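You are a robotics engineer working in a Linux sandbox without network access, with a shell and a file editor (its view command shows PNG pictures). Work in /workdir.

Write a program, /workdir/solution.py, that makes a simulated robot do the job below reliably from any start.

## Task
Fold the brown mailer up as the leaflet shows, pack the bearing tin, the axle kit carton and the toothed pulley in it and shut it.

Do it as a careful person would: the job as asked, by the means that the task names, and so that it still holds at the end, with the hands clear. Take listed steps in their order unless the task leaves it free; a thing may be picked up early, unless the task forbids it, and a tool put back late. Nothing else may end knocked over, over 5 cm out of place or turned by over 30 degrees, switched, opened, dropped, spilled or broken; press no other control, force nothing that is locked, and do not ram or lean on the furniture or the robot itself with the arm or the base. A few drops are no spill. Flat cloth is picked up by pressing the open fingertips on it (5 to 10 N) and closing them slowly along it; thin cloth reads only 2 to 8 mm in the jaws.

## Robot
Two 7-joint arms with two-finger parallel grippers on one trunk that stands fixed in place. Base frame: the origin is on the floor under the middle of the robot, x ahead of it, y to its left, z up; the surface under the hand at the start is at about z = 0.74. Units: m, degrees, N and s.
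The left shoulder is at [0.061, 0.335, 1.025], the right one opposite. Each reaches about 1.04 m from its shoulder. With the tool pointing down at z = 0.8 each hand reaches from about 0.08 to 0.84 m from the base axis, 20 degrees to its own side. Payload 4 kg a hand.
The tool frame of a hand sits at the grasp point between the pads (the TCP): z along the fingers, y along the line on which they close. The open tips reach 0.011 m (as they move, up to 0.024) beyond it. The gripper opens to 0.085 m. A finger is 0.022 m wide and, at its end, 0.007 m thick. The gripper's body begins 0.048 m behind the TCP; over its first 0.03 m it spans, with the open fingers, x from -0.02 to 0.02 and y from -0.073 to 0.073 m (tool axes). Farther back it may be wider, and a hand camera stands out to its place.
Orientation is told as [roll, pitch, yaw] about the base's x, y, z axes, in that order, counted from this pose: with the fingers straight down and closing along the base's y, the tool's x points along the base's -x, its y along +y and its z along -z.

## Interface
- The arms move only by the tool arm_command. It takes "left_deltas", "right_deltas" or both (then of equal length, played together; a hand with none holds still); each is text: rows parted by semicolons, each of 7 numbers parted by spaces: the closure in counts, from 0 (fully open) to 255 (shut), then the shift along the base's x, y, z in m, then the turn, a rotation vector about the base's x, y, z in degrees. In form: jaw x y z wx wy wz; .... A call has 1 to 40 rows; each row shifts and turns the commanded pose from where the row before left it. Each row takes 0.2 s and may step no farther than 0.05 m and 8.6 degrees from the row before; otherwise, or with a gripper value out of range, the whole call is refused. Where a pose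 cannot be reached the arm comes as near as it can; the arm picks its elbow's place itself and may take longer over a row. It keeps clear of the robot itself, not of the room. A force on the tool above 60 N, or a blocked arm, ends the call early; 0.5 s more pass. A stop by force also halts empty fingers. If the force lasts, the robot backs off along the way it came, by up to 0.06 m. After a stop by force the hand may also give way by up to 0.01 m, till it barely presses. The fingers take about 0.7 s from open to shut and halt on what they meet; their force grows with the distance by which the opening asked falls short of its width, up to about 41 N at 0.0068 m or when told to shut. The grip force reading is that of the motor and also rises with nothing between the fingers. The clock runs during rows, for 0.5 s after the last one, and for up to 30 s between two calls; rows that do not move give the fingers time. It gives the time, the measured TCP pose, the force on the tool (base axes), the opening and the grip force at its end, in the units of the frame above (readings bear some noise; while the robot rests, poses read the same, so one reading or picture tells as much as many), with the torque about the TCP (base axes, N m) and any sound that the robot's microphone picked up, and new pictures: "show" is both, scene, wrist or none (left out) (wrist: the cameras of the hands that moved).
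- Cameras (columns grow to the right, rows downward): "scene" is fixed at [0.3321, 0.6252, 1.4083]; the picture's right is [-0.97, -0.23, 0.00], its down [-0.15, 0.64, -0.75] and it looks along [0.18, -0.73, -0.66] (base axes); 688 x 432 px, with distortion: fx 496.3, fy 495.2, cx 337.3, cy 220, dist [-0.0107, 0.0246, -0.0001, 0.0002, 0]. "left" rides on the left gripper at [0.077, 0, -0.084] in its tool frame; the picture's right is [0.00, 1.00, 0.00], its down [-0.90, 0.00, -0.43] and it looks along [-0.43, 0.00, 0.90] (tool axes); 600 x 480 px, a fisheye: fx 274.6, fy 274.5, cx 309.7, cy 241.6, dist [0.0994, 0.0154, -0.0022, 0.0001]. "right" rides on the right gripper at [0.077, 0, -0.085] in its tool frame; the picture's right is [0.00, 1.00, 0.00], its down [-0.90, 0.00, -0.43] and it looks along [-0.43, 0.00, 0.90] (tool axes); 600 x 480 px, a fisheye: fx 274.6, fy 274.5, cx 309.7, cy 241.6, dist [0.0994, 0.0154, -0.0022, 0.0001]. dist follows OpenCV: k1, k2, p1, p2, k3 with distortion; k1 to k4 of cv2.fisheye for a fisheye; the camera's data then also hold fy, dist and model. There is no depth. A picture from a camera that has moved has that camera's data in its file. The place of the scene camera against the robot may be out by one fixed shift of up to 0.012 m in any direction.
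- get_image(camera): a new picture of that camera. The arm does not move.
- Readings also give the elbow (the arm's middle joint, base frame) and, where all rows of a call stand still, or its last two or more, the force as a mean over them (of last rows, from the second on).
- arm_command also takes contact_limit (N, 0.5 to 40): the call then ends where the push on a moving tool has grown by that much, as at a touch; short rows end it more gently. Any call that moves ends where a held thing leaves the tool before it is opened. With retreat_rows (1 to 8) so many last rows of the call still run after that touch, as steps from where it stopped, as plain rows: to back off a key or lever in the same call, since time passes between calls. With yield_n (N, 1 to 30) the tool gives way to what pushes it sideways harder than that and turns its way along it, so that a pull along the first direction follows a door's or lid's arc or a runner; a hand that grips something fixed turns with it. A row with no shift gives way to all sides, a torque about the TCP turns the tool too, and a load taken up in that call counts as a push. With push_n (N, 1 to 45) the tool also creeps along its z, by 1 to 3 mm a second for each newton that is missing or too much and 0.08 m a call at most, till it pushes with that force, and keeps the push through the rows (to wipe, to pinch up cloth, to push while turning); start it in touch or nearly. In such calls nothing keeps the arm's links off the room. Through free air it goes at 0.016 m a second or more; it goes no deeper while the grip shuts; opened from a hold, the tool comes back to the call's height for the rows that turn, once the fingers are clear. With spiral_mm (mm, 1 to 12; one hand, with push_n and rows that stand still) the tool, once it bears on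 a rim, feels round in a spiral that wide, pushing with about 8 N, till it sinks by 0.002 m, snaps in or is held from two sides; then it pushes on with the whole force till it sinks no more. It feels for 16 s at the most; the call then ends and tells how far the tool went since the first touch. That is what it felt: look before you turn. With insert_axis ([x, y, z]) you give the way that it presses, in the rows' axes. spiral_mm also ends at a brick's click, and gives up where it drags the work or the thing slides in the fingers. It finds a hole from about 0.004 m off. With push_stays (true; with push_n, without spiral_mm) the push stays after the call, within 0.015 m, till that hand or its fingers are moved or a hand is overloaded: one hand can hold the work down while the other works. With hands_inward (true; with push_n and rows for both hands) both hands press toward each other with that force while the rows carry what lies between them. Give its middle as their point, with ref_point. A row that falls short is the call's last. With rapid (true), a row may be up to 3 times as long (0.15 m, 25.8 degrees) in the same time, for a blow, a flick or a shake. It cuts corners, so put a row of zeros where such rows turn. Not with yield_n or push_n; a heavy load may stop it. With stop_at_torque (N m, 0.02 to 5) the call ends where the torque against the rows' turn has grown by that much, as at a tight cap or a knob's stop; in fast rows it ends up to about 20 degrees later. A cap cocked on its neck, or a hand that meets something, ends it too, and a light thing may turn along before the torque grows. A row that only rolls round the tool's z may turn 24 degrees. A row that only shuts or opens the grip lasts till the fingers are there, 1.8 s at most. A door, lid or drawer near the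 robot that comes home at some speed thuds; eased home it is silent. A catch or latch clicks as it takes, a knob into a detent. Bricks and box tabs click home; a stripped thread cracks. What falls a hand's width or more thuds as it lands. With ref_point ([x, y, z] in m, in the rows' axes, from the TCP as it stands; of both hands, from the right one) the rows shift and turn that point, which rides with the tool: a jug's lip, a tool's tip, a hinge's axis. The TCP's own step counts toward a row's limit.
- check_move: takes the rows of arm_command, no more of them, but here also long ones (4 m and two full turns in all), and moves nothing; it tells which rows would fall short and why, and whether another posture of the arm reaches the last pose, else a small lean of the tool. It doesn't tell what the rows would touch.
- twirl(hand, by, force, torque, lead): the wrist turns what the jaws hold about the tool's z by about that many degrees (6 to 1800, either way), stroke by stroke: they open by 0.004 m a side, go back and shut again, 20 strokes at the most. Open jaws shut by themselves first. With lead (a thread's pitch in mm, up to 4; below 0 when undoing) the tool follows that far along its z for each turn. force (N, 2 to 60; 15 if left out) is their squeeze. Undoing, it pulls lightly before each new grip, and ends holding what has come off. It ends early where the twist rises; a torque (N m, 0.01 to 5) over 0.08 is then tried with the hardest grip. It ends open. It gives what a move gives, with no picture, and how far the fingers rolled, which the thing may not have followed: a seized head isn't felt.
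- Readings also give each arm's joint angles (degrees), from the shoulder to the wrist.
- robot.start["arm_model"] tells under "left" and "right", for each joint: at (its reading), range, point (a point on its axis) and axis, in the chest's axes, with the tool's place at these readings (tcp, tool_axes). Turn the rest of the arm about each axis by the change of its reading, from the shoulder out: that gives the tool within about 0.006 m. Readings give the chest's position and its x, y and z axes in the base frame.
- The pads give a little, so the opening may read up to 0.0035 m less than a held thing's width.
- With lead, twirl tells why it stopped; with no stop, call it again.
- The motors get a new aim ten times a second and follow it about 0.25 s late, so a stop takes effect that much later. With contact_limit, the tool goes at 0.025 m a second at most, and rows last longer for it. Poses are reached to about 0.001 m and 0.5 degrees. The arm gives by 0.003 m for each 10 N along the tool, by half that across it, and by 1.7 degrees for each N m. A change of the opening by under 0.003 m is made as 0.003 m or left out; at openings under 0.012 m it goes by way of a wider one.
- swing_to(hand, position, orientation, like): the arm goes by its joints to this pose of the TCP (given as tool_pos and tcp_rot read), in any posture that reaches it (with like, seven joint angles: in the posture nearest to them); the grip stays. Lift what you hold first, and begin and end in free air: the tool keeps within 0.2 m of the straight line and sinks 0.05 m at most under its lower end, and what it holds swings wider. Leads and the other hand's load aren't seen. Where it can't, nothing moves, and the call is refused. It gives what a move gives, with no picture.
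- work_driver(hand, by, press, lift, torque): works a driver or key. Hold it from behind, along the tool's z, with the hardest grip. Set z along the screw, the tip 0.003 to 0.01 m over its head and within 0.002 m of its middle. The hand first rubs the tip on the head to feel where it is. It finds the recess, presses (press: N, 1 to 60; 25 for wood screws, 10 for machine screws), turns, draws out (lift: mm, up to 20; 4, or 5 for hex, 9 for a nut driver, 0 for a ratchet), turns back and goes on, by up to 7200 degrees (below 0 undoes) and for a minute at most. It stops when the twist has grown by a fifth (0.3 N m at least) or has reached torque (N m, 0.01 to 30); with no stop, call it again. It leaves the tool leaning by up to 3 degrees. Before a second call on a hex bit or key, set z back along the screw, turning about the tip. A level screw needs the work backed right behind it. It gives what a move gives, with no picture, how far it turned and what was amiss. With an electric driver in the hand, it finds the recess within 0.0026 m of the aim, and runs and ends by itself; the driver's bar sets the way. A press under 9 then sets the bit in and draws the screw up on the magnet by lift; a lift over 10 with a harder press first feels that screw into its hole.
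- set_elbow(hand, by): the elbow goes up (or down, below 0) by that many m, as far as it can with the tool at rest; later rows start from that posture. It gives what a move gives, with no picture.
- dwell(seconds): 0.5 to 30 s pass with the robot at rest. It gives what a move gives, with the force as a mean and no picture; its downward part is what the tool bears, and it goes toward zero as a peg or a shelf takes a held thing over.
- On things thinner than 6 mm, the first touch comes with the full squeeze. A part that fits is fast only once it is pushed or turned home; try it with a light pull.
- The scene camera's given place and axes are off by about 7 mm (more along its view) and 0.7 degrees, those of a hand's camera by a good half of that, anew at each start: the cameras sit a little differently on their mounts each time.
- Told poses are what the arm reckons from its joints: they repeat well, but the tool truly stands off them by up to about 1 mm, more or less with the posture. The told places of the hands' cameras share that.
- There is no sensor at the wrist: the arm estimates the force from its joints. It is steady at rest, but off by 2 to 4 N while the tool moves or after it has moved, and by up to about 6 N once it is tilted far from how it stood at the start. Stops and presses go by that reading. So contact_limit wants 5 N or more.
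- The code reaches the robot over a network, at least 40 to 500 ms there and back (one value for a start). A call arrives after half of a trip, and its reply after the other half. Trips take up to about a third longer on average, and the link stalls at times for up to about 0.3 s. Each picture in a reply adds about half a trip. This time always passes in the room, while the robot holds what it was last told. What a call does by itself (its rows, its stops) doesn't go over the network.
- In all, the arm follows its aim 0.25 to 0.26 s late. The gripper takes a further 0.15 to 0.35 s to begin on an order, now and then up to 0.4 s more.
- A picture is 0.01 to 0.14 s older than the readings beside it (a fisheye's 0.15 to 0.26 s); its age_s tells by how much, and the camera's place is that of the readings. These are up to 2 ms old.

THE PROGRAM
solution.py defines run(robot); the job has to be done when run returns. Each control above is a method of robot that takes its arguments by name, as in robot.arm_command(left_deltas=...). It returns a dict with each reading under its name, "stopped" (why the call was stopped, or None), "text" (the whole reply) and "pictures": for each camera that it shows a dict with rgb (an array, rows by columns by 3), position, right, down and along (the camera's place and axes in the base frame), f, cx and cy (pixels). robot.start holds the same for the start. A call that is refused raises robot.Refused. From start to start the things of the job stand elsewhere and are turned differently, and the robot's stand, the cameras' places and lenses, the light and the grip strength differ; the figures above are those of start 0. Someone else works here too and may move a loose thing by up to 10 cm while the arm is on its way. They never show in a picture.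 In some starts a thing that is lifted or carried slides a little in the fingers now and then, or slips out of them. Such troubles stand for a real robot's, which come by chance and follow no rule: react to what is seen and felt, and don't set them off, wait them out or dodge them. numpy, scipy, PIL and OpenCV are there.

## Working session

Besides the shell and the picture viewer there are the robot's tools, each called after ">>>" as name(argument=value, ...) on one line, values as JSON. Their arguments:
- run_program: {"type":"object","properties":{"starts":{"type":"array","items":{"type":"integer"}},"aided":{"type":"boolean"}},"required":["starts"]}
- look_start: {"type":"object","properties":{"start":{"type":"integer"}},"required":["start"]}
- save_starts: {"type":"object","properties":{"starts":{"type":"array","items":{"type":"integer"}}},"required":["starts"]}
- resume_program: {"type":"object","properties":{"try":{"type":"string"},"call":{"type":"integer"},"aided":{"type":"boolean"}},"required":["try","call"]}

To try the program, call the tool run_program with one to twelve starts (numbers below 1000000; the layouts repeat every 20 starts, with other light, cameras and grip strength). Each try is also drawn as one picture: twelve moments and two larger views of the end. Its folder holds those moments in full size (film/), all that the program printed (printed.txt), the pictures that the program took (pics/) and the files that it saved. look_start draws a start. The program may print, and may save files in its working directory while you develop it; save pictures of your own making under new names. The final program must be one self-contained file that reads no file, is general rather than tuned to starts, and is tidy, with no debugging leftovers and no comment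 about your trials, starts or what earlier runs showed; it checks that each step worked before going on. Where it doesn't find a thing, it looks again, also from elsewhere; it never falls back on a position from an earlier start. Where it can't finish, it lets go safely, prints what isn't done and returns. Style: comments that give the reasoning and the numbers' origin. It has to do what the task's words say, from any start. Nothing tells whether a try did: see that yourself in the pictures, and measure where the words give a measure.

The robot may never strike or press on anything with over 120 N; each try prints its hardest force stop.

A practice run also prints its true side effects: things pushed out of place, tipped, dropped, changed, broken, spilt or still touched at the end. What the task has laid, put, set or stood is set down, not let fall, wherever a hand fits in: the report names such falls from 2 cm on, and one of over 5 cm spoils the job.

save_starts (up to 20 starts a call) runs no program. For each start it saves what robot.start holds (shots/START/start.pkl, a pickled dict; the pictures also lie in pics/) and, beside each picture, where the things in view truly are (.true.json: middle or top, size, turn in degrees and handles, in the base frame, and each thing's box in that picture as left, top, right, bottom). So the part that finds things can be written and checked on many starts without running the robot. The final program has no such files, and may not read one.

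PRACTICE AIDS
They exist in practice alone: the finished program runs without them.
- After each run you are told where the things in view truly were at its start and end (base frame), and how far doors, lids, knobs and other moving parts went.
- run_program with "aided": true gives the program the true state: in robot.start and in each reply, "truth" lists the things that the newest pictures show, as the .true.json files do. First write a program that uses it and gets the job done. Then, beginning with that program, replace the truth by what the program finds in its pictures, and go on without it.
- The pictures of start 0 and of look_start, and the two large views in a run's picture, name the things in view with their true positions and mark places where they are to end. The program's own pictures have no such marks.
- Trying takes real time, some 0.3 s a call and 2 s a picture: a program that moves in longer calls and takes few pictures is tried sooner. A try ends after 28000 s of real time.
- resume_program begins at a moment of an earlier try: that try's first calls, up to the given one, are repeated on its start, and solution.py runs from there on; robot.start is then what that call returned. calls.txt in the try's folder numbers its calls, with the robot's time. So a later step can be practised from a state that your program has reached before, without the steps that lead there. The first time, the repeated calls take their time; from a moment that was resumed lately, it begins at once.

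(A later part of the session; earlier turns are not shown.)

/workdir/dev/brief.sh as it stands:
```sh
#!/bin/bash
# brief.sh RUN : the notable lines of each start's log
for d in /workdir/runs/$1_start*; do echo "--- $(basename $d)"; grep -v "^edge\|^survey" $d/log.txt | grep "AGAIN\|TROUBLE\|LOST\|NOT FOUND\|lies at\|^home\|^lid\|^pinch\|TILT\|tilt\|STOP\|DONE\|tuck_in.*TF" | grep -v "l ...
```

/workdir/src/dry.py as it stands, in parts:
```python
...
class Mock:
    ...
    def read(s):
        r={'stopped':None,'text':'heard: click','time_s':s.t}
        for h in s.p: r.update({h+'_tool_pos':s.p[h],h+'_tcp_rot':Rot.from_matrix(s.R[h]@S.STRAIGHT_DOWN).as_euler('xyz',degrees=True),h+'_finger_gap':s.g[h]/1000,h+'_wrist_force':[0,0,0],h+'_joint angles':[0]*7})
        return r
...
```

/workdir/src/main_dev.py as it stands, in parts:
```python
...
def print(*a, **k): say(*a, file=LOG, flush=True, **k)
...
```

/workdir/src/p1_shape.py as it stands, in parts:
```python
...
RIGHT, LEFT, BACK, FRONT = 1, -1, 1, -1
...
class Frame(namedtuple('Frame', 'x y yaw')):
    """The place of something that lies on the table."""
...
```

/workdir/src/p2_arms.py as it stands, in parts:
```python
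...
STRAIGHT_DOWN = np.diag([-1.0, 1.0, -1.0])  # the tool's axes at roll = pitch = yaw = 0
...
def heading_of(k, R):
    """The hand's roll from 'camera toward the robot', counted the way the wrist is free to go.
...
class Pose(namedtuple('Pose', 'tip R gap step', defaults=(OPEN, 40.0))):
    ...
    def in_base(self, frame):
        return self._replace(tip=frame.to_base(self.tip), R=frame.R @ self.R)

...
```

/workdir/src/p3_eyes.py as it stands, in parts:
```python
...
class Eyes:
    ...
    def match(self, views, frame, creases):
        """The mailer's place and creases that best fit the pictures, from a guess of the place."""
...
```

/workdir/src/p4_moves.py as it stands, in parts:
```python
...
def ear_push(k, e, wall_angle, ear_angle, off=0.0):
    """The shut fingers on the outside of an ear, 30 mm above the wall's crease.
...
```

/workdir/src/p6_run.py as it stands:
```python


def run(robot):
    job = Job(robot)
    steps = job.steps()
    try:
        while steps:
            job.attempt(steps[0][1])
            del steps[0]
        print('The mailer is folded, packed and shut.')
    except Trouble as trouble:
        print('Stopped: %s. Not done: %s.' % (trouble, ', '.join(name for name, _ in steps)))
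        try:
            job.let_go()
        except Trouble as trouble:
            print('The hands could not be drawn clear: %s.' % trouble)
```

>>> run_program(starts=[48,49,50,51,52,53,54,55], aided=true)

```text
start 48: the program ran to its end; ended at 845 s after 319 calls; force stops 1, the hardest at 60 N; side effects: none; picture: runs/040_start48/film.png
truly, at the start (base frame, m): brown mailer middle [0.401, -0.146, 0.741], turned -42.0 degrees; bearing tin middle [0.325, 0.238, 0.748], turned -79.0 degrees; brown mailer inside top [0.404, -0.143, 0.743], turned -42.0 degrees; axle kit carton middle [0.325, -0.444, 0.748], turned -83.0 degrees; toothed pulley middle [0.426, -0.4, 0.748], turned -69.0 degrees; brown mailer left back ear middle [0.379, -0.006, 0.741], turned to 0.0 degrees (shut 90.0, open 0.0); brown mailer left lid wing middle [0.445, 0.057, 0.741], turned to 0.0 degrees (shut 90.0, open 0.0); brown mailer left outer wall middle [0.309, -0.064, 0.741], turned to -0.0 degrees (shut 90.0, open 0.0); brown mailer left wall top middle [0.281, -0.038, 0.741], turned to 0.0 degrees (shut 90.0, open 0.0); brown mailer back wall middle [0.462, -0.078, 0.741], turned to -0.0 degrees (shut 90.0, open 0.0); brown mailer left inner wall middle [0.253, -0.014, 0.741], turned to 0.0 degrees (shut 90.0, open 0.0); brown mailer lid middle [0.521, -0.011, 0.741], turned to -0.0 degrees (shut 90.0, open 0.0); brown mailer left front ear middle [0.259, -0.139, 0.741], turned to -0.0 degrees (shut 90.0, open 0.0); brown mailer tuck flap middle [0.579, 0.052, 0.741], turned to -0.0 degrees (shut 90.0, open 0.0); brown mailer front wall middle [0.34, -0.213, 0.741], turned to 0.0 degrees (shut 90.0, open 0.0); brown mailer right back ear middle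 [0.543, -0.153, 0.741], turned to 0.0 degrees (shut 90.0, open 0.0)
truly, at the end (base frame, m): brown mailer left wall top middle [0.445, 0.091, 0.81], turned to 92.5 degrees (shut 90.0, open 0.0); brown mailer right wall top middle [0.446, -0.079, 0.811], turned to 90.4 degrees (shut 90.0, open 0.0); brown mailer left outer wall middle [0.445, 0.094, 0.776], turned to 89.6 degrees (shut 90.0, open 0.0); brown mailer right outer wall middle [0.446, -0.083, 0.776], turned to 89.6 degrees (shut 90.0, open 0.0); brown mailer left inner wall middle [0.445, 0.087, 0.776], turned to 86.9 degrees (shut 90.0, open 0.0); brown mailer left lid wing middle [0.447, 0.077, 0.783], turned to 103.2 degrees (shut 90.0, open 0.0); brown mailer right inner wall middle [0.446, -0.076, 0.777], turned to 89.0 degrees (shut 90.0, open 0.0); brown mailer right lid wing middle [0.448, -0.07, 0.783], turned to 93.4 degrees (shut 90.0, open 0.0); brown mailer lid middle [0.446, 0.006, 0.808], turned to 91.4 degrees (shut 90.0, open 0.0); brown mailer front wall middle [0.389, 0.005, 0.776], turned to 89.4 degrees (shut 90.0, open 0.0); brown mailer back wall middle [0.502, 0.006, 0.776], turned to 91.0 degrees (shut 90.0, open 0.0); mailer leaflet middle [0.798, -0.191, 0.873], turned -80.0 degrees
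truly, parts that move: brown mailer left back ear turns from 90 (shut) to 0 (open) degrees: 0 at the start, -19.4 to 166.2 on the way, 89.7 at the end; brown mailer left lid wing turns from 90 (shut) to 0 (open) degrees: 0 at the start, 0 to 172 on the way, 103.2 at the end; brown mailer left outer wall turns from 90 (shut) to 0 (open) degrees: -0 at the start, -0.7 to 90.4 on the way, 89.6 at the end; brown mailer left wall top turns from 90 (shut) to 0 (open) degrees: 0 at the start, -0.3 to 98.9 on the way, 92.5 at the end; brown mailer back wall turns from 90 (shut) to 0 (open) degrees: -0 at the start, -0 to 144.7 on the way, 91 at the end; brown mailer left inner wall turns from 90 (shut) to 0 (open) degrees: 0 at the start, 0 to 109.5 on the way, 86.9 at the end; brown mailer lid turns from 90 (shut) to 0 (open) degrees: -0 at the start, -1.3 to 91.4 on the way, 91.4 at the end; brown mailer left front ear turns from 90 (shut) to 0 (open) degrees: -0 at the start, -19.4 to 166.1 on the way, 89.8 at the end
DONE

start 49: the program ran to its end; ended at 839 s after 332 calls; force stops 1, the hardest at 60 N; side effects: none; picture: runs/040_start49/film.png
truly, at the start (base frame, m): brown mailer middle [0.447, -0.094, 0.741], turned -58.0 degrees; bearing tin middle [0.447, 0.2, 0.748], turned -105.0 degrees; brown mailer inside top [0.45, -0.092, 0.743], turned -58.0 degrees; axle kit carton middle [0.441, -0.357, 0.748], turned 47.0 degrees; toothed pulley middle [0.527, -0.395, 0.748], turned -79.0 degrees; brown mailer right inner wall middle [0.553, -0.262, 0.741], turned to 0.0 degrees (shut 90.0, open 0.0); brown mailer left lid wing middle [0.544, 0.089, 0.741], turned to 0.0 degrees (shut 90.0, open 0.0); brown mailer right wall top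 middle [0.533, -0.23, 0.741], turned to 0.0 degrees (shut 90.0, open 0.0); brown mailer left back ear middle [0.463, 0.047, 0.741], turned to 0.0 degrees (shut 90.0, open 0.0); brown mailer right front ear middle [0.43, -0.235, 0.741], turned to -0.0 degrees (shut 90.0, open 0.0); brown mailer lid middle [0.599, 0.002, 0.741], turned to -0.0 degrees (shut 90.0, open 0.0); brown mailer right outer wall middle [0.513, -0.198, 0.741], turned to -0.0 degrees (shut 90.0, open 0.0); brown mailer back wall middle [0.524, -0.046, 0.741], turned to -0.0 degrees (shut 90.0, open 0.0); brown mailer tuck flap middle [0.671, 0.048, 0.741], turned to -0.0 degrees (shut 90.0, open 0.0); brown mailer left outer wall middle [0.381, 0.009, 0.741], turned to -0.0 degrees (shut 90.0, open 0.0); brown mailer left wall top middle [0.361, 0.041, 0.741], turned to 0.0 degrees (shut 90.0, open 0.0)
truly, at the end (base frame, m): brown mailer left wall top middle [0.479, 0.093, 0.81], turned to 92.8 degrees (shut 90.0, open 0.0); brown mailer right wall top middle [0.486, -0.077, 0.811], turned to 89.7 degrees (shut 90.0, open 0.0); brown mailer right outer wall middle [0.487, -0.08, 0.776], turned to 89.6 degrees (shut 90.0, open 0.0); brown mailer left outer wall middle [0.479, 0.096, 0.776], turned to 89.6 degrees (shut 90.0, open 0.0); brown mailer right inner wall middle [0.486, -0.073, 0.777], turned to 89.7 degrees (shut 90.0, open 0.0); brown mailer left inner wall middle [0.479, 0.089, 0.776], turned to 86.6 degrees (shut 90.0, open 0.0); brown mailer right lid wing middle [0.488, -0.067, 0.783], turned to 94.1 degrees (shut 90.0, open 0.0); brown mailer left lid wing middle [0.481, 0.079, 0.783], turned to 103.2 degrees (shut 90.0, open 0.0); brown mailer lid middle [0.483, 0.008,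 0.808], turned to 91.5 degrees (shut 90.0, open 0.0); brown mailer front wall middle [0.426, 0.006, 0.776], turned to 89.4 degrees (shut 90.0, open 0.0); brown mailer back wall middle [0.539, 0.01, 0.776], turned to 90.9 degrees (shut 90.0, open 0.0)
truly, parts that move: brown mailer right inner wall turns from 90 (shut) to 0 (open) degrees: 0 at the start, 0 to 113.8 on the way, 89.7 at the end; brown mailer left lid wing turns from 90 (shut) to 0 (open) degrees: 0 at the start, 0 to 172 on the way, 103.2 at the end; brown mailer right wall top turns from 90 (shut) to 0 (open) degrees: 0 at the start, -0.3 to 91.4 on the way, 89.7 at the end; brown mailer left back ear turns from 90 (shut) to 0 (open) degrees: 0 at the start, -16.3 to 165.2 on the way, 89.6 at the end; brown mailer right front ear turns from 90 (shut) to 0 (open) degrees: -0 at the start, -25.4 to 162.8 on the way, 89.5 at the end; brown mailer lid turns from 90 (shut) to 0 (open) degrees: -0 at the start, -0.8 to 91.5 on the way, 91.5 at the end; brown mailer right outer wall turns from 90 (shut) to 0 (open) degrees: -0 at the start, -0 to 90.5 on the way, 89.6 at the end; brown mailer back wall turns from 90 (shut) to 0 (open) degrees: -0 at the start, -0 to 143.6 on the way, 90.9 at the end
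DONE

start 50: the program ran to its end; ended at 754 s after 313 calls; force stops 0; side effects: none; picture: runs/040_start50/film.png
truly, at the start (base frame, m): brown mailer middle [0.463, 0.014, 0.741], turned -86.0 degrees; bearing tin middle [0.413, 0.362, 0.748], turned -91.0 degrees; brown mailer inside top [0.467, 0.014, 0.743], turned -86.0 degrees; axle kit carton middle [0.434, -0.305, 0.748], turned -79.0 degrees; toothed pulley middle [0.547, -0.26, 0.748], turned -85.0 degrees; brown mailer left back ear middle [0.544, 0.13, 0.741], turned to 0.0 degrees (shut 90.0, open 0.0); brown mailer left outer wall middle [0.454, 0.137, 0.741], turned to -0.0 degrees (shut 90.0, open 0.0); brown mailer left wall top middle [0.451, 0.175, 0.741], turned to 0.0 degrees (shut 90.0, open 0.0); brown mailer left inner wall middle [0.448, 0.212, 0.741], turned to 0.0 degrees (shut 90.0, open 0.0); brown mailer left lid wing middle [0.635, 0.13, 0.741], turned to 0.0 degrees (shut 90.0, open 0.0); brown mailer back wall middle [0.554, 0.021, 0.741], turned to -0.0 degrees (shut 90.0, open 0.0); brown mailer left front ear middle [0.365, 0.117, 0.741], turned to -0.0 degrees (shut 90.0, open 0.0); brown mailer right inner wall middle [0.477, -0.183, 0.741], turned to 0.0 degrees (shut 90.0, open 0.0); brown mailer lid middle [0.643, 0.027, 0.741], turned to -0.0 degrees (shut 90.0, open 0.0); brown mailer right wall top middle [0.474, -0.146, 0.741], turned to 0.0 degrees (shut 90.0, open 0.0); brown mailer right outer wall middle [0.472, -0.109, 0.741], turned to -0.0 degrees (shut 90.0, open 0.0)
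truly, at the end (base frame, m): brown mailer left wall top middle [0.481, 0.095, 0.81], turned to 92.7 degrees (shut 90.0, open 0.0); brown mailer right wall top middle [0.481, -0.075, 0.81], turned to 90.4 degrees (shut 90.0, open 0.0); brown mailer left outer wall middle [0.481, 0.098, 0.776], turned to 89.6 degrees (shut 90.0, open 0.0); brown mailer left inner wall middle [0.481, 0.091, 0.776], turned to 86.7 degrees (shut 90.0, open 0.0); brown mailer right outer wall middle [0.481, -0.079, 0.776], turned to 89.6 degrees (shut 90.0, open 0.0); brown mailer left lid wing middle [0.483, 0.081, 0.783], turned to 103.2 degrees (shut 90.0, open 0.0); brown mailer right inner wall middle [0.481, -0.072, 0.777], turned to 89.0 degrees (shut 90.0, open 0.0); brown mailer right lid wing middle [0.482, -0.066, 0.783], turned to 92.0 degrees (shut 90.0, open 0.0); brown mailer lid middle [0.481, 0.01, 0.808], turned to 91.5 degrees (shut 90.0, open 0.0); brown mailer front wall middle [0.424, 0.01, 0.776], turned to 89.4 degrees (shut 90.0, open 0.0); brown mailer back wall middle [0.537, 0.01, 0.776], turned to 90.9 degrees (shut 90.0, open 0.0)
truly, parts that move: brown mailer left back ear turns from 90 (shut) to 0 (open) degrees: 0 at the start, -19.2 to 167 on the way, 89.7 at the end; brown mailer left outer wall turns from 90 (shut) to 0 (open) degrees: -0 at the start, -1.6 to 90.4 on the way, 89.6 at the end; brown mailer left wall top turns from 90 (shut) to 0 (open) degrees: 0 at the start, -0.4 to 99 on the way, 92.7 at the end; brown mailer left inner wall turns from 90 (shut) to 0 (open) degrees: 0 at the start, -0.1 to 108.1 on the way, 86.7 at the end; brown mailer left lid wing turns from 90 (shut) to 0 (open) degrees: 0 at the start, 0 to 172 on the way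, 103.2 at the end; brown mailer back wall turns from 90 (shut) to 0 (open) degrees: -0 at the start, -0.1 to 144.6 on the way, 90.9 at the end; brown mailer left front ear turns from 90 (shut) to 0 (open) degrees: -0 at the start, -18.6 to 168.1 on the way, 89.9 at the end; brown mailer right inner wall turns from 90 (shut) to 0 (open) degrees: 0 at the start, 0 to 111.6 on the way, 89 at the end
DONE

start 51: the program ran to its end; ended at 768 s after 302 calls; force stops 0; side effects: none; picture: runs/040_start51/film.png
truly, at the start (base frame, m): brown mailer middle [0.405, -0.031, 0.741], turned -112.0 degrees; bearing tin middle [0.331, 0.245, 0.748], turned -93.0 degrees; brown mailer inside top [0.409, -0.032, 0.743], turned -112.0 degrees; axle kit carton middle [0.298, -0.382, 0.748], turned -22.0 degrees; toothed pulley middle [0.4, -0.372, 0.748], turned -92.0 degrees; brown mailer left outer wall middle [0.45, 0.084, 0.741], turned to -0.0 degrees (shut 90.0, open 0.0); brown mailer left wall top middle [0.464, 0.119, 0.741], turned to 0.0 degrees (shut 90.0, open 0.0); brown mailer left inner wall middle [0.478, 0.154, 0.741], turned to 0.0 degrees (shut 90.0, open 0.0); brown mailer left front ear middle [0.362, 0.105, 0.741], turned to -0.0 degrees (shut 90.0, open 0.0); brown mailer left back ear middle [0.529, 0.039, 0.741], turned to 0.0 degrees (shut 90.0, open 0.0); brown mailer front wall middle [0.321, 0.003, 0.741], turned to 0.0 degrees (shut 90.0, open 0.0); brown mailer back wall middle [0.49, -0.064, 0.741], turned to -0.0 degrees (shut 90.0, open 0.0); brown mailer left lid wing middle [0.61, -0.001, 0.741], turned to 0.0 degrees (shut 90.0, open 0.0); brown mailer lid middle [0.573, -0.097, 0.741], turned to -0.0 degrees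 (shut 90.0, open 0.0); brown mailer right lid wing middle [0.535, -0.192, 0.741], turned to 0.0 degrees (shut 90.0, open 0.0); brown mailer right back ear middle [0.448, -0.166, 0.741], turned to 0.0 degrees (shut 90.0, open 0.0)
truly, at the end (base frame, m): brown mailer left wall top middle [0.488, 0.09, 0.81], turned to 92.7 degrees (shut 90.0, open 0.0); brown mailer right wall top middle [0.489, -0.081, 0.81], turned to 90.5 degrees (shut 90.0, open 0.0); brown mailer left outer wall middle [0.488, 0.093, 0.776], turned to 89.6 degrees (shut 90.0, open 0.0); brown mailer right outer wall middle [0.489, -0.084, 0.776], turned to 89.6 degrees (shut 90.0, open 0.0); brown mailer left inner wall middle [0.488, 0.086, 0.776], turned to 86.7 degrees (shut 90.0, open 0.0); brown mailer right inner wall middle [0.489, -0.077, 0.776], turned to 88.9 degrees (shut 90.0, open 0.0); brown mailer right lid wing middle [0.49, -0.071, 0.783], turned to 94.0 degrees (shut 90.0, open 0.0); brown mailer left lid wing middle [0.49, 0.076, 0.783], turned to 103.2 degrees (shut 90.0, open 0.0); brown mailer lid middle [0.489, 0.005, 0.808], turned to 91.5 degrees (shut 90.0, open 0.0); brown mailer front wall middle [0.431, 0.004, 0.776], turned to 89.4 degrees (shut 90.0, open 0.0); brown mailer back wall middle [0.544, 0.005, 0.776], turned to 90.9 degrees (shut 90.0, open 0.0); mailer leaflet middle [0.827, -0.075, 0.873], turned -91.0 degrees
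truly, parts that move: brown mailer left outer wall turns from 90 (shut) to 0 (open) degrees: -0 at the start, -2 to 90.5 on the way, 89.6 at the end; brown mailer left wall top turns from 90 (shut) to 0 (open) degrees: 0 at the start, -0.4 to 99 on the way, 92.7 at the end; brown mailer left inner wall turns from 90 (shut) to 0 (open) degrees: 0 at the start, 0 to 109.6 on the way, 86.7 at the end; brown mailer left front ear turns from 90 (shut) to 0 (open) degrees: -0 at the start, -18.5 to 166.9 on the way, 89.7 at the end; brown mailer left back ear turns from 90 (shut) to 0 (open) degrees: 0 at the start, -18.7 to 164.6 on the way, 89.6 at the end; brown mailer front wall turns from 90 (shut) to 0 (open) degrees: 0 at the start, 0 to 144.6 on the way, 89.4 at the end; brown mailer back wall turns from 90 (shut) to 0 (open) degrees: -0 at the start, -0 to 144.4 on the way, 90.9 at the end; brown mailer left lid wing turns from 90 (shut) to 0 (open) degrees: 0 at the start, 0 to 172 on the way, 103.2 at the end
DONE

start 52: the program ran to its end; ended at 764 s after 310 calls; force stops 0; side effects: none; picture: runs/040_start52/film.png
truly, at the start (base frame, m): brown mailer middle [0.492, 0.151, 0.741], turned -32.0 degrees; bearing tin middle [0.356, 0.379, 0.748], turned -64.0 degrees; brown mailer inside top [0.494, 0.154, 0.743], turned -32.0 degrees; axle kit carton middle [0.39, -0.207, 0.748], turned -81.0 degrees; toothed pulley middle [0.482, -0.23, 0.748], turned -102.0 degrees; brown mailer left lid wing middle [0.5, 0.358, 0.741], turned to 0.0 degrees (shut 90.0, open 0.0); brown mailer lid middle [0.587, 0.304, 0.741], turned to -0.0 degrees (shut 90.0, open 0.0); brown mailer left back ear middle [0.446, 0.285, 0.741], turned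 to 0.0 degrees (shut 90.0, open 0.0); brown mailer tuck flap middle [0.633, 0.377, 0.741], turned to -0.0 degrees (shut 90.0, open 0.0); brown mailer back wall middle [0.54, 0.228, 0.741], turned to -0.0 degrees (shut 90.0, open 0.0); brown mailer right lid wing middle [0.674, 0.249, 0.741], turned to 0.0 degrees (shut 90.0, open 0.0); brown mailer left outer wall middle [0.388, 0.216, 0.741], turned to -0.0 degrees (shut 90.0, open 0.0); brown mailer left wall top middle [0.356, 0.236, 0.741], turned to 0.0 degrees (shut 90.0, open 0.0); brown mailer right back ear middle [0.633, 0.169, 0.741], turned to 0.0 degrees (shut 90.0, open 0.0); brown mailer left inner wall middle [0.324, 0.256, 0.741], turned to 0.0 degrees (shut 90.0, open 0.0); brown mailer right front ear middle [0.538, 0.016, 0.741], turned to -0.0 degrees (shut 90.0, open 0.0)
truly, at the end (base frame, m): brown mailer left wall top middle [0.479, 0.083, 0.81], turned to 92.5 degrees (shut 90.0, open 0.0); brown mailer right wall top middle [0.476, -0.087, 0.81], turned to 90.6 degrees (shut 90.0, open 0.0); brown mailer right outer wall middle [0.476, -0.09, 0.776], turned to 89.6 degrees (shut 90.0, open 0.0); brown mailer left outer wall middle [0.479, 0.087, 0.776], turned to 89.6 degrees (shut 90.0, open 0.0); brown mailer right inner wall middle [0.476, -0.083, 0.776], turned to 88.8 degrees (shut 90.0, open 0.0); brown mailer left inner wall middle [0.479, 0.079, 0.776], turned to 86.9 degrees (shut 90.0, open 0.0); brown mailer right lid wing middle [0.478, -0.077, 0.783], turned to 94.1 degrees (shut 90.0, open 0.0); brown mailer left lid wing middle [0.481, 0.069, 0.783], turned to 103.2 degrees (shut 90.0, open 0.0); brown mailer lid middle [0.478, -0.002, 0.808], turned to 91.5 degrees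 (shut 90.0, open 0.0); brown mailer front wall middle [0.421, -0.001, 0.776], turned to 89.4 degrees (shut 90.0, open 0.0); brown mailer back wall middle [0.534, -0.003, 0.776], turned to 90.9 degrees (shut 90.0, open 0.0); mailer leaflet middle [0.854, 0.03, 0.873], turned -100.0 degrees
truly, parts that move: brown mailer left lid wing turns from 90 (shut) to 0 (open) degrees: 0 at the start, 0 to 172 on the way, 103.2 at the end; brown mailer lid turns from 90 (shut) to 0 (open) degrees: -0 at the start, -1 to 91.5 on the way, 91.5 at the end; brown mailer left back ear turns from 90 (shut) to 0 (open) degrees: 0 at the start, -20.1 to 164.8 on the way, 89.7 at the end; brown mailer tuck flap turns from 90 (shut) to 0 (open) degrees: -0 at the start, -0 to 122.9 on the way, 88.1 at the end; brown mailer back wall turns from 90 (shut) to 0 (open) degrees: -0 at the start, -0 to 145 on the way, 90.9 at the end; brown mailer right lid wing turns from 90 (shut) to 0 (open) degrees: 0 at the start, 0 to 161.2 on the way, 94.1 at the end; brown mailer left outer wall turns from 90 (shut) to 0 (open) degrees: -0 at the start, -2.8 to 90.4 on the way, 89.6 at the end; brown mailer left wall top turns from 90 (shut) to 0 (open) degrees: 0 at the start, -0.4 to 98.8 on the way, 92.5 at the end
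DONE

start 53: the program ran to its end; ended at 746 s after 302 calls; force stops 0; side effects: none; picture: runs/040_start53/film.png
truly, at the start (base frame, m): brown mailer middle [0.516, -0.08, 0.741], turned -69.0 degrees; bearing tin middle [0.513, 0.252, 0.748], turned -98.0 degrees; brown mailer inside top [0.52, -0.079, 0.743], turned -69.0 degrees; axle kit carton middle [0.455, -0.354, 0.748], turned 129.0 degrees; toothed pulley middle [0.565, -0.364, 0.748], turned -86.0 degrees; brown mailer right front ear middle [0.471, -0.215, 0.741], turned to -0.0 degrees (shut 90.0, open 0.0); brown mailer left back ear middle [0.562, 0.054, 0.741], turned to 0.0 degrees (shut 90.0, open 0.0); brown mailer left outer wall middle [0.473, 0.035, 0.741], turned to -0.0 degrees (shut 90.0, open 0.0); brown mailer left wall top middle [0.46, 0.07, 0.741], turned to 0.0 degrees (shut 90.0, open 0.0); brown mailer right wall top middle [0.573, -0.231, 0.741], turned to 0.0 degrees (shut 90.0, open 0.0); brown mailer left inner wall middle [0.447, 0.105, 0.741], turned to 0.0 degrees (shut 90.0, open 0.0); brown mailer right inner wall middle [0.586, -0.266, 0.741], turned to 0.0 degrees (shut 90.0, open 0.0); brown mailer right outer wall middle [0.56, -0.195, 0.741], turned to -0.0 degrees (shut 90.0, open 0.0); brown mailer left lid wing middle [0.649, 0.079, 0.741], turned to 0.0 degrees (shut 90.0, open 0.0); brown mailer back wall middle [0.602, -0.048, 0.741], turned to -0.0 degrees (shut 90.0, open 0.0); brown mailer front wall middle [0.432, -0.112, 0.741], turned to 0.0 degrees (shut 90.0, open 0.0)
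truly, at the end (base frame, m): brown mailer left wall top middle [0.479, 0.094, 0.81], turned to 93.1 degrees (shut 90.0, open 0.0); brown mailer right wall top middle [0.479, -0.077, 0.811], turned to 90.1 degrees (shut 90.0, open 0.0); brown mailer left outer wall middle [0.479, 0.097, 0.776], turned to 89.6 degrees (shut 90.0, open 0.0); brown mailer right outer wall middle [0.479, -0.08, 0.776], turned to 89.6 degrees (shut 90.0, open 0.0); brown mailer left inner wall middle [0.479, 0.09, 0.776], turned to 86.3 degrees (shut 90.0, open 0.0); brown mailer right inner wall middle [0.479, -0.073, 0.777], turned to 89.3 degrees (shut 90.0, open 0.0); brown mailer right lid wing middle [0.48, -0.067, 0.783], turned to 93.8 degrees (shut 90.0, open 0.0); brown mailer left lid wing middle [0.48, 0.08, 0.783], turned to 103.2 degrees (shut 90.0, open 0.0); brown mailer lid middle [0.479, 0.009, 0.808], turned to 91.5 degrees (shut 90.0, open 0.0); brown mailer tuck flap middle [0.425, 0.009, 0.775], turned to 88.1 degrees (shut 90.0, open 0.0); brown mailer front wall middle [0.422, 0.009, 0.776], turned to 89.4 degrees (shut 90.0, open 0.0); brown mailer back wall middle [0.535, 0.009, 0.776], turned to 90.9 degrees (shut 90.0, open 0.0)
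truly, parts that move: brown mailer right front ear turns from 90 (shut) to 0 (open) degrees: -0 at the start, -25.3 to 162.7 on the way, 89.5 at the end; brown mailer left back ear turns from 90 (shut) to 0 (open) degrees: 0 at the start, -17.3 to 165.4 on the way, 89.5 at the end; brown mailer left outer wall turns from 90 (shut) to 0 (open) degrees: -0 at the start, -2.4 to 90.4 on the way, 89.6 at the end; brown mailer left wall top turns from 90 (shut) to 0 (open) degrees: 0 at the start, -0.4 to 99 on the way, 93.1 at the end; brown mailer right wall top turns from 90 (shut) to 0 (open) degrees: 0 at the start, -0.3 to 92.1 on the way, 90.1 at the end; brown mailer left inner wall turns from 90 (shut) to 0 (open) degrees: 0 at the start, 0 to 108.5 on the way, 86.3 at the end; brown mailer right inner wall turns from 90 (shut) to 0 (open) degrees: 0 at the start, 0 to 112.5 on the way, 89.3 at the end; brown mailer right outer wall turns from 90 (shut) to 0 (open) degrees: -0 at the start, -0 to 90.4 on the way, 89.6 at the end
DONE

start 54: the program ran to its end; ended at 774 s after 308 calls; force stops 0; side effects: none; picture: runs/040_start54/film.png
truly, at the start (base frame, m): brown mailer middle [0.426, 0.103, 0.741], turned -153.0 degrees; bearing tin middle [0.352, 0.383, 0.748], turned -80.0 degrees; brown mailer inside top [0.428, 0.1, 0.743], turned -153.0 degrees; axle kit carton middle [0.305, -0.26, 0.748], turned -63.0 degrees; toothed pulley middle [0.42, -0.258, 0.748], turned -111.0 degrees; brown mailer left front ear middle [0.484, 0.233, 0.741], turned to -0.0 degrees (shut 90.0, open 0.0); brown mailer left wall top middle [0.569, 0.176, 0.741], turned to 0.0 degrees (shut 90.0, open 0.0); brown mailer left inner wall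 middle [0.603, 0.193, 0.741], turned to 0.0 degrees (shut 90.0, open 0.0); brown mailer left outer wall middle [0.536, 0.159, 0.741], turned to -0.0 degrees (shut 90.0, open 0.0); brown mailer right lid wing middle [0.416, -0.104, 0.741], turned to 0.0 degrees (shut 90.0, open 0.0); brown mailer lid middle [0.507, -0.058, 0.741], turned to -0.0 degrees (shut 90.0, open 0.0); brown mailer tuck flap middle [0.546, -0.134, 0.741], turned to -0.0 degrees (shut 90.0, open 0.0); brown mailer front wall middle [0.385, 0.184, 0.741], turned to 0.0 degrees (shut 90.0, open 0.0); brown mailer right back ear middle [0.368, -0.026, 0.741], turned to 0.0 degrees (shut 90.0, open 0.0); brown mailer back wall middle [0.467, 0.022, 0.741], turned to -0.0 degrees (shut 90.0, open 0.0); brown mailer left back ear middle [0.565, 0.073, 0.741], turned to 0.0 degrees (shut 90.0, open 0.0)
truly, at the end (base frame, m): brown mailer left wall top middle [0.477, 0.093, 0.81], turned to 92.4 degrees (shut 90.0, open 0.0); brown mailer right wall top middle [0.482, -0.078, 0.811], turned to 90.0 degrees (shut 90.0, open 0.0); brown mailer left outer wall middle [0.477, 0.096, 0.776], turned to 89.6 degrees (shut 90.0, open 0.0); brown mailer left inner wall middle [0.477, 0.089, 0.776], turned to 87.0 degrees (shut 90.0, open 0.0); brown mailer right outer wall middle [0.482, -0.081, 0.776], turned to 89.6 degrees (shut 90.0, open 0.0); brown mailer left lid wing middle [0.479, 0.079, 0.783], turned to 103.2 degrees (shut 90.0, open 0.0); brown mailer right inner wall middle [0.482, -0.074, 0.777], turned to 89.4 degrees (shut 90.0, open 0.0); brown mailer right lid wing middle [0.484, -0.067, 0.783], turned to 95.9 degrees (shut 90.0, open 0.0); brown mailer lid middle [0.48, 0.007, 0.808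], turned to 91.5 degrees (shut 90.0, open 0.0); brown mailer front wall middle [0.423, 0.006, 0.776], turned to 89.4 degrees (shut 90.0, open 0.0); brown mailer back wall middle [0.536, 0.009, 0.776], turned to 90.9 degrees (shut 90.0, open 0.0); mailer leaflet middle [0.837, 0.004, 0.873], turned -83.0 degrees
truly, parts that move: brown mailer left front ear turns from 90 (shut) to 0 (open) degrees: -0 at the start, -19.2 to 168.7 on the way, 89.8 at the end; brown mailer left wall top turns from 90 (shut) to 0 (open) degrees: 0 at the start, -0.3 to 98.9 on the way, 92.4 at the end; brown mailer left inner wall turns from 90 (shut) to 0 (open) degrees: 0 at the start, 0 to 109.2 on the way, 87 at the end; brown mailer left outer wall turns from 90 (shut) to 0 (open) degrees: -0 at the start, -2.4 to 90.4 on the way, 89.6 at the end; brown mailer right lid wing turns from 90 (shut) to 0 (open) degrees: 0 at the start, 0 to 164.4 on the way, 95.9 at the end; brown mailer lid turns from 90 (shut) to 0 (open) degrees: -0 at the start, -1 to 91.5 on the way, 91.5 at the end; brown mailer tuck flap turns from 90 (shut) to 0 (open) degrees: -0 at the start, -0 to 115.1 on the way, 88.1 at the end; brown mailer front wall turns from 90 (shut) to 0 (open) degrees: 0 at the start, 0 to 144.9 on the way, 89.4 at the end
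DONE

start 55: the program ran to its end; ended at 848 s after 330 calls; force stops 1, the hardest at 60 N; side effects: none; picture: runs/040_start55/film.png
truly, at the start (base frame, m): brown mailer middle [0.364, 0.019, 0.741], turned -122.0 degrees; bearing tin middle [0.35, 0.292, 0.748], turned -97.0 degrees; brown mailer inside top [0.368, 0.017, 0.743], turned -122.0 degrees; axle kit carton middle [0.298, -0.279, 0.748], turned 173.0 degrees; toothed pulley middle [0.428, -0.317, 0.748], turned -102.0 degrees; brown mailer left inner wall middle [0.471, 0.187, 0.741], turned to 0.0 degrees (shut 90.0, open 0.0); brown mailer left wall top middle [0.451, 0.155, 0.741], turned to 0.0 degrees (shut 90.0, open 0.0); brown mailer left outer wall middle [0.43, 0.123, 0.741], turned to -0.0 degrees (shut 90.0, open 0.0); brown mailer left back ear middle [0.499, 0.064, 0.741], turned to 0.0 degrees (shut 90.0, open 0.0); brown mailer right lid wing middle [0.462, -0.164, 0.741], turned to 0.0 degrees (shut 90.0, open 0.0); brown mailer left front ear middle [0.348, 0.16, 0.741], turned to -0.0 degrees (shut 90.0, open 0.0); brown mailer left lid wing middle [0.572, 0.009, 0.741], turned to 0.0 degrees (shut 90.0, open 0.0); brown mailer right back ear middle [0.381, -0.122, 0.741], turned to 0.0 degrees (shut 90.0, open 0.0); brown mailer back wall middle [0.441, -0.03, 0.741], turned to -0.0 degrees (shut 90.0, open 0.0); brown mailer tuck flap middle [0.589, -0.123, 0.741], turned to -0.0 degrees (shut 90.0, open 0.0); brown mailer lid middle [0.517, -0.077, 0.741], turned to -0.0 degrees (shut 90.0, open 0.0)
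truly, at the end (base frame, m): brown mailer left wall top middle [0.479, 0.092, 0.81], turned to 92.5 degrees (shut 90.0, open 0.0); brown mailer right wall top middle [0.487, -0.078, 0.811], turned to 89.3 degrees (shut 90.0, open 0.0); brown mailer left outer wall middle [0.479, 0.095, 0.776], turned to 89.6 degrees (shut 90.0, open 0.0); brown mailer right outer wall middle [0.487, -0.082, 0.776], turned to 89.6 degrees (shut 90.0, open 0.0); brown mailer left inner wall middle [0.48, 0.088, 0.776], turned to 86.9 degrees (shut 90.0, open 0.0); brown mailer right inner wall middle [0.487, -0.075, 0.777], turned to 90.1 degrees (shut 90.0, open 0.0); brown mailer right lid wing middle [0.488, -0.068, 0.783], turned to 94.6 degrees (shut 90.0, open 0.0); brown mailer left lid wing middle [0.482, 0.078, 0.783], turned to 103.2 degrees (shut 90.0, open 0.0); brown mailer lid middle [0.484, 0.007, 0.808], turned to 91.5 degrees (shut 90.0, open 0.0); brown mailer front wall middle [0.426, 0.004, 0.776], turned to 89.4 degrees (shut 90.0, open 0.0); brown mailer back wall middle [0.539, 0.009, 0.776], turned to 90.9 degrees (shut 90.0, open 0.0); mailer leaflet middle [0.854, -0.078, 0.873], turned -96.0 degrees
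truly, parts that move: brown mailer left inner wall turns from 90 (shut) to 0 (open) degrees: 0 at the start, 0 to 109.2 on the way, 86.9 at the end; brown mailer left wall top turns from 90 (shut) to 0 (open) degrees: 0 at the start, -0.4 to 98.9 on the way, 92.5 at the end; brown mailer left outer wall turns from 90 (shut) to 0 (open) degrees: -0 at the start, -1.2 to 90.4 on the way, 89.6 at the end; brown mailer left back ear turns from 90 (shut) to 0 (open) degrees: 0 at the start, -17.3 to 166.1 on the way, 89.8 at the end; brown mailer right lid wing turns from 90 (shut) to 0 (open) degrees: 0 at the start, 0 to 160.4 on the way, 94.6 at the end; brown mailer left front ear turns from 90 (shut) to 0 (open) degrees: -0 at the start, -17.2 to 167.2 on the way, 89.9 at the end; brown mailer left lid wing turns from 90 (shut) to 0 (open) degrees: 0 at the start, 0 to 172 on the way, 103.2 at the end; brown mailer right back ear turns from 90 (shut) to 0 (open) degrees: 0 at the start, -25.5 to 157.5 on the way, 89.5 at the end
DONE
```

```bash
cd /workdir; sed -i 's/|TILT\\|/|/; s/\\|^home\\|^lid\\|^pinch\\|/\\|/; s/\\|tuck_in.\*TF//' dev/brief.sh; dev/brief.sh 040 | sed 's/bearing \|axle kit \|toothed \|lies at //g'
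```

```text
--- 040_start48
  #132 STOP fold_ear<fold_ears time_s: 355.5;  | AGAIN a move ended early: stopped in row 18 (left hand): the force on the tool passed its limit at 60 N (the readings are from aft | tin -23.9 31.7 | carton 40.8 3.1 | pulley -15.3 -18.6 | DONE t=844 | 
--- 040_start49
  #82 STOP lift_flap<take_ear time_s: 188.3;  | AGAIN a move ended early: stopped in row 18 (right hand): the force on the tool passed its limit at 60 N (the readings are from af |   #84 STOP set_down<let_go time_s: 195.0;  | tin -24.2 31.2 | carton 40.2 5.2 | #295 lies_inside<pack toot NOT FOUND true (456 24 14) | pulley -19.1 -17.3 | DONE t=838 | 
--- 040_start50
tin -22.2 32.0 | carton 38.9 1.2 | #276 lies_inside<pack toot NOT FOUND true (451 22 -1) | pulley -16.3 -21.5 | DONE t=753 | 
--- 040_start51
tin -24.9 31.3 | carton 40.5 5.2 | pulley -16.0 -19.0 | DONE t=767 | 
--- 040_start52
tin -26.1 30.5 | carton 39.7 8.1 | pulley -16.6 -19.8 | DONE t=763 | 
--- 040_start53
tin -25.1 28.5 | carton 40.1 4.8 | pulley -18.5 -18.9 | DONE t=746 | 
--- 040_start54
tin -23.3 30.5 | carton 37.0 3.4 | pulley -13.2 -18.2 | DONE t=774 | 
--- 040_start55
  #143 STOP fold_ear<fold_ears time_s: 358.6;  | AGAIN a move ended early: stopped in row 18 (left hand): the force on the tool passed its limit at 60 N (the readings are from aft | tin -23.3 31.0 | carton 37.9 5.9 | #293 lies_inside<pack toot NOT FOUND true (454 22 -15) | pulley -17.2 -17.1 | DONE t=847 | 
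```

```bash
cd /workdir; for s in 48 55; do grep -B2 -A1 "STOP fold_ear" runs/040_start$s/log.txt | cut -c1-1150; n=$(grep "STOP fold_ear" runs/040_start$s/log.txt | sed 's/ *#\([0-9]*\).*/\1/'); awk -v n=$n '$1>=n-2 && $1<=n+1' runs/040_start$s/joints.txt | cut -c1-200; done; grep -B3 -A3 "STOP lift_flap" runs/040_start49/log.txt | cut -c1-1150;  awk '$1>=80 && $1<=84' runs/040_start49/joints.txt | cut -c1-200
```

```text
#127 hold_down<fold_ears 0% (441 -0 -91) err 0.4 -1.4 0.7 
#131 fold_ears 0% (442 1 -91) err -0.2 -1.2 0.7 
  #132 STOP fold_ear<fold_ears time_s: 355.5; left_tool_pos: [0.554, 0.146, 0.7674]; left_tcp_rot: [-62.5, 6.6, -14.4]; left_wrist_force: [1.3, 3.7, 0.1]; left_ft_torque: [-0.16, -0.14, -0.05]; left_finger_gap: 0.0; left_grasp_force: 0.0; left_joint angles: [-37.0, 101.6, -85.3, 71.3, 35.8, 70.7, 171.7]; left_elbow: [0.3831, 0.588, 0.9472]; right_tool_pos: [0.4378, -0.2075, 0.7578]; right_tcp_rot: [0.1, 28.5, -91.3]; right_wrist_force: [0.2, -2.1, 2.4]; right_ft_torque: [0.34, 0.03, 0.0]; right_finger_gap: 0.0847; right_grasp_force: 0.9; right_joint angles: [-33.1, 53.3, -42.9, 119.7, 15.3, 17.7, 77.7]; right_elbow: [0.3359, -0.5188, 1.2801]; left joints allow a turn about the tool's z of: [10.0, -360.0]; chest position: [-0.0001, -0.0001, 1.0247]; chest axes: [[1.0, 0.0, 0.0001], [0.0, 1.0, 0.0], [-0.0001, 0.0, 1.0]]; stops so far: 1, the hardest at 60 N; stopped in row 18 (left hand): the force on the tool passed its limit at 60 N (the readings are from after the stop); the commanded pose is now the measured one
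AGAIN a move ended early: stopped in row 18 (left hand): the force on the tool passed its limit at 60 N (the readings are from after the stop); the commanded pose is now the measured one
132 arm_command fold_ear<fold_ears [-37 102 -85  71  36  71 172] [383 588 947] [1 4 0] [-33  53 -43 120  15  18  78] [ 336 -519 1280] [ 0 -2  2]
133 arm_command let_go [-37 102 -85  71  36  71 172] [383 588 947] [ 2  4 -1] [-45  46 -53 117  12  32  81] [ 264 -548 1321] [1 0 0]
#138 hold_down<fold_ears 0% (469 -1 -89) err 1.3 -0.8 -0.1 
#142 fold_ears 0% (470 0 -89) err 1.8 0.2 -0.1 
  #143 STOP fold_ear<fold_ears time_s: 358.6; left_tool_pos: [0.5765, 0.1488, 0.7678]; left_tcp_rot: [-62.6, 6.6, -11.4]; left_wrist_force: [0.7, -3.8, 5.3]; left_ft_torque: [0.85, -0.14, -0.03]; left_finger_gap: 0.0088; left_grasp_force: 0.0; left_joint angles: [-36.5, 100.5, -83.7, 68.8, 33.2, 69.1, 172.8]; left_elbow: [0.387, 0.586, 0.9547]; right_tool_pos: [0.474, -0.209, 0.7576]; right_tcp_rot: [-0.1, 28.2, -89.2]; right_wrist_force: [-0.6, -1.1, 2.5]; right_ft_torque: [0.05, 0.03, -0.02]; right_finger_gap: 0.0848; right_grasp_force: 0.2; right_joint angles: [-33.2, 56.7, -45.9, 111.5, 20.7, 25.6, 74.8]; right_elbow: [0.348, -0.5281, 1.26]; left joints allow a turn about the tool's z of: [10.0, -360.0]; chest position: [-0.0, -0.0003, 1.025]; chest axes: [[1.0, -0.0001, 0.0002], [0.0001, 1.0, 0.0], [-0.0002, 0.0, 1.0]]; stops so far: 1, the hardest at 60 N; stopped in row 18 (left hand): the force on the tool passed its limit at 60 N (the readings are from after the stop); the commanded pose is now the measured one
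AGAIN a move ended early: stopped in row 18 (left hand): the force on the tool passed its limit at 60 N (the readings are from after the stop); the commanded pose is now the measured one
143 arm_command fold_ear<fold_ears [-36 100 -84  69  33  69 173] [387 586 955] [ 1 -4  5] [-33  57 -46 112  21  26  75] [ 348 -528 1260] [-1 -1  2]
144 arm_command let_go [-36 100 -84  69  33  69 173] [387 586 956] [ 0 -4  6] [-33  57 -46 112  21  26  75] [ 348 -528 1259] [ 0 -1  2]
#74 hold_down<take_ear 1% (468 -1 -89) err 0.3 -0.9 0.1 BW=84/84
#78 take_ear<raise_wall 2% (469 -2 -89) err -0.1 -1.1 0.2 
edge -0.5 [4.5 0.4 0.3] [-1.2 -6.5  3.2]
  #82 STOP lift_flap<take_ear time_s: 188.3; left_tool_pos: [0.3796, 0.0422, 0.7683]; left_tcp_rot: [0.0, 26.2, 91.0]; left_wrist_force: [-0.1, 0.8, 2.7]; left_ft_torque: [-0.01, -0.13, 0.35]; left_finger_gap: 0.0399; left_grasp_force: 0.4; left_joint angles: [2.6, 45.0, -31.9, 124.2, -24.8, 4.1, 89.5]; left_elbow: [0.3551, 0.3231, 1.325]; right_tool_pos: [0.3838, -0.0934, 0.8152]; right_tcp_rot: [18.9, 0.4, 1.0]; right_wrist_force: [-1.6, -0.7, -1.8]; right_ft_torque: [0.15, -0.37, -0.25]; right_finger_gap: 0.0486; right_grasp_force: 0.1; right_joint angles: [-14.5, 44.2, -54.5, 121.4, 42.9, 26.3, 114.7]; right_elbow: [0.3379, -0.4101, 1.3299]; right joints allow a turn about the tool's z of: [360.0, -90.0]; chest position: [-0.0001, 0.0002, 1.0248]; chest axes: [[1.0, 0.0, 0.0], [0.0, 1.0, 0.0], [0.0, 0.0, 1.0]]; stops so far: 1, the hardest at 60 N; stopped in row 18 (right hand): the force on the tool passed its limit at 60 N (the readings are from after the stop); the commanded pose is now the measured one
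AGAIN a move ended early: stopped in row 18 (right hand): the force on the tool passed its limit at 60 N (the readings are from after the stop); the commanded pose is now the measured one
  #84 STOP set_down<let_go time_s: 195.0; left_tool_pos: [0.3796, 0.042, 0.7684]; left_tcp_rot: [-0.1, 26.3, 91.0]; left_wrist_force: [0.0, -0.1, 1.0]; left_ft_torque: [-0.04, -0.17, 0.34]; left_finger_gap: 0.0399; left_grasp_force: 0.5; left_joint angles: [2.4, 45.1, -32.0, 124.3, -24.8, 3.9, 89.6]; left_elbow: [0.3562, 0.3239, 1.3242]; right_tool_pos: [0.3855, -0.2012, 0.769]; right_tcp_rot: [19.0, 0.2, 1.0]; right_wrist_force: [-2.5, 1.0, 1.0]; right_ft_torque: [0.08, -0.22, -0.23]; right_finger_gap: 0.036; right_grasp_force: 0.0; right_joint angles: [-30.1, 49.4, -50.6, 127.6, 52.3, 21.7, 123.5]; right_elbow: [0.3289, -0.495, 1.3032]; right joints allow a turn about the tool's z of: [360.0, -70.0]; chest position: [-0.0001, 0.0002, 1.0248]; chest axes: [[1.0, 0.0, 0.0], [0.0, 1.0, 0.0], [0.0, 0.0, 1.0]]; stops so far: 1, the hardest at 60 N; stopped in row 21 (right hand): the force on the tool changed by as much as was asked; the commanded pose now lies on the row's line, as far along as the tool got
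#91 get_ready<raise_wall 0% (469 -3 -89) err 0.3 -1.7 0.3 RFE=37/37
80 arm_command lift_flap<take_ear [  2  45 -32 124 -25   4  90] [ 357  324 1323] [-2  6 21] [ -3  44 -41 122  50  27 107] [ 351 -354 1328] [-2 -1  8]
81 arm_command lift_flap<take_ear [  2  45 -32 124 -25   4  90] [ 357  324 1323] [-2  6 21] [ -2  45 -41 121  50  28 106] [ 352 -345 1327] [-1 -6  3]
82 arm_command lift_flap<take_ear [  3  45 -32 124 -25   4  90] [ 355  323 1325] [0 1 3] [-14  44 -54 121  43  26 115] [ 338 -410 1330] [-2 -1 -2]
83 arm_command set_down<let_go [  2  45 -32 124 -25   4  90] [ 356  324 1324] [0 1 4] [-43  43 -72 123  36  39 132] [ 260 -530 1336] [-1  2  0]
84 arm_command set_down<let_go [  2  45 -32 124 -25   4  90] [ 356  324 1324] [0 0 1] [-30  49 -51 128  52  22 124] [ 329 -495 1303] [-2  1  1]
```

```bash
cd /workdir; python3 - <<'P'
import re,glob,numpy as np
def rows(d):
    for l in open(d+'/joints.txt'):
        m=re.match(r'(\d+) (\S+) (\S*) (.*)',l); v=[list(map(int,x.split())) for x in re.findall(r'\[([^\]]*)\]',l)]
        yield int(m[1]),m[2],m[3],v
for d in sorted(glob.glob('runs/039_*')+glob.glob('runs/040_*')):
    R=list(rows(d)); out=[]
    for a,b in zip(R,R[1:]):
        if b[2].startswith('fold_ear<') and not a[2].startswith('fold_ear<'):
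            h=0 if a[3][0]!=b[3][0] and np.abs(np.subtract(a[3][0],b[3][0])).max()>8 else 3
            if b[3][h][1]>70: out.append('%s %s->%s z%d'%('L' if h==0 else 'R',a[3][h][:3],b[3][h],b[3][h+1][2]))
    print(d[-2:],*out,sep=' | ')
P
cd src; python3 - <<'P'
exec(''.join(open(f).read() for f in('p1_shape.py','p2_arms.py','p3_eyes.py','p4_moves.py')))
np.set_printoptions(precision=1,suppress=True)
F=Frame(470,0,-89)
for a in (-10,20,45,65,90,130,170):
    p=ear_push(LEFT,BACK,83,a,14*(a<0)).in_base(F); print(a,p.tcp,p.tip,Rotation.from_matrix(p.R@STRAIGHT_DOWN).as_euler('xyz',degrees=True),round(heading_of(LEFT,p.R)))
P
```

```text
44 | R [-55, 60, -72]->[-37, 104, -90, 71, 40, 71, 167] z933 | L [-47, 48, -54]->[-34, 101, -86, 66, 35, 71, 173] z949
45 | R [-52, 53, -63]->[-38, 100, -84, 72, 34, 68, 171] z957 | L [-45, 45, -49]->[-33, 103, -89, 65, 38, 74, 171] z939
46 | R [-52, 53, -63]->[-37, 100, -84, 71, 33, 68, 171] z959 | L [-45, 45, -48]->[-34, 102, -88, 66, 37, 73, 171] z944
47 | R [-53, 53, -64]->[-36, 100, -85, 69, 33, 70, 172] z956 | L [-47, 46, -52]->[-35, 101, -85, 68, 35, 70, 172] z952
48 | R [-55, 51, -64]->[-40, 100, -83, 79, 35, 64, 169] z958 | L [-48, 44, -51]->[-37, 102, -85, 71, 36, 71, 172] z947 | L [-55, 54, -67]->[-37, 101, -84, 73, 36, 69, 171] z952
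49 | R [-52, 53, -64]->[-36, 100, -84, 69, 33, 70, 172] z960 | L [-42, 42, -43]->[-35, 100, -84, 68, 34, 69, 172] z957
50 | R [-52, 52, -63]->[-37, 100, -84, 72, 34, 68, 171] z959 | L [-43, 46, -47]->[-33, 103, -90, 64, 39, 74, 171] z936
51 | R [-52, 52, -63]->[-38, 100, -84, 72, 34, 67, 171] z958 | L [-47, 48, -54]->[-33, 102, -87, 64, 36, 73, 173] z945
52 | R [-52, 53, -63]->[-38, 100, -84, 72, 34, 68, 171] z958 | L [-49, 50, -57]->[-34, 102, -86, 66, 36, 72, 172] z947
53 | R [-52, 53, -63]->[-38, 100, -84, 73, 34, 66, 170] z959 | L [-44, 46, -48]->[-32, 104, -91, 63, 40, 75, 171] z933
54 | R [-56, 62, -75]->[-37, 105, -94, 71, 44, 73, 165] z920 | L [-44, 44, -47]->[-35, 101, -85, 67, 34, 70, 173] z952
55 | R [-55, 58, -70]->[-35, 102, -89, 69, 38, 72, 169] z942 | L [-49, 46, -54]->[-36, 100, -84, 69, 33, 69, 173] z955 | L [-54, 54, -65]->[-36, 100, -83, 69, 34, 68, 172] z957
-10 [566.6 143.  778.1] [561.2 122.4 767.2] [-62.7   6.5 -11.4] -7
20 [529.2 150.  782.6] [526.2 129.  771.5] [-62.2   3.7  -6.1] -4
45 [505.8 144.  786.4] [508.2 123.8 773.7] [-58.1  -2.6   5.2] 4
65 [492.3 130.1 790.5] [498.4 112.9 774.9] [-48.9  -9.3  11.5] 7
90 [484.  107.3 794.2] [492.8  94.9 775.7] [-35.8 -17.3  13.1] 7
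130 [483.9  76.6 796.5] [494.1  71.2 775.5] [-16.5 -24.1   7.9] 4
170 [501.   52.1 795. ] [511.5  52.3 773.5] [  0. -26.   1.] 1
```

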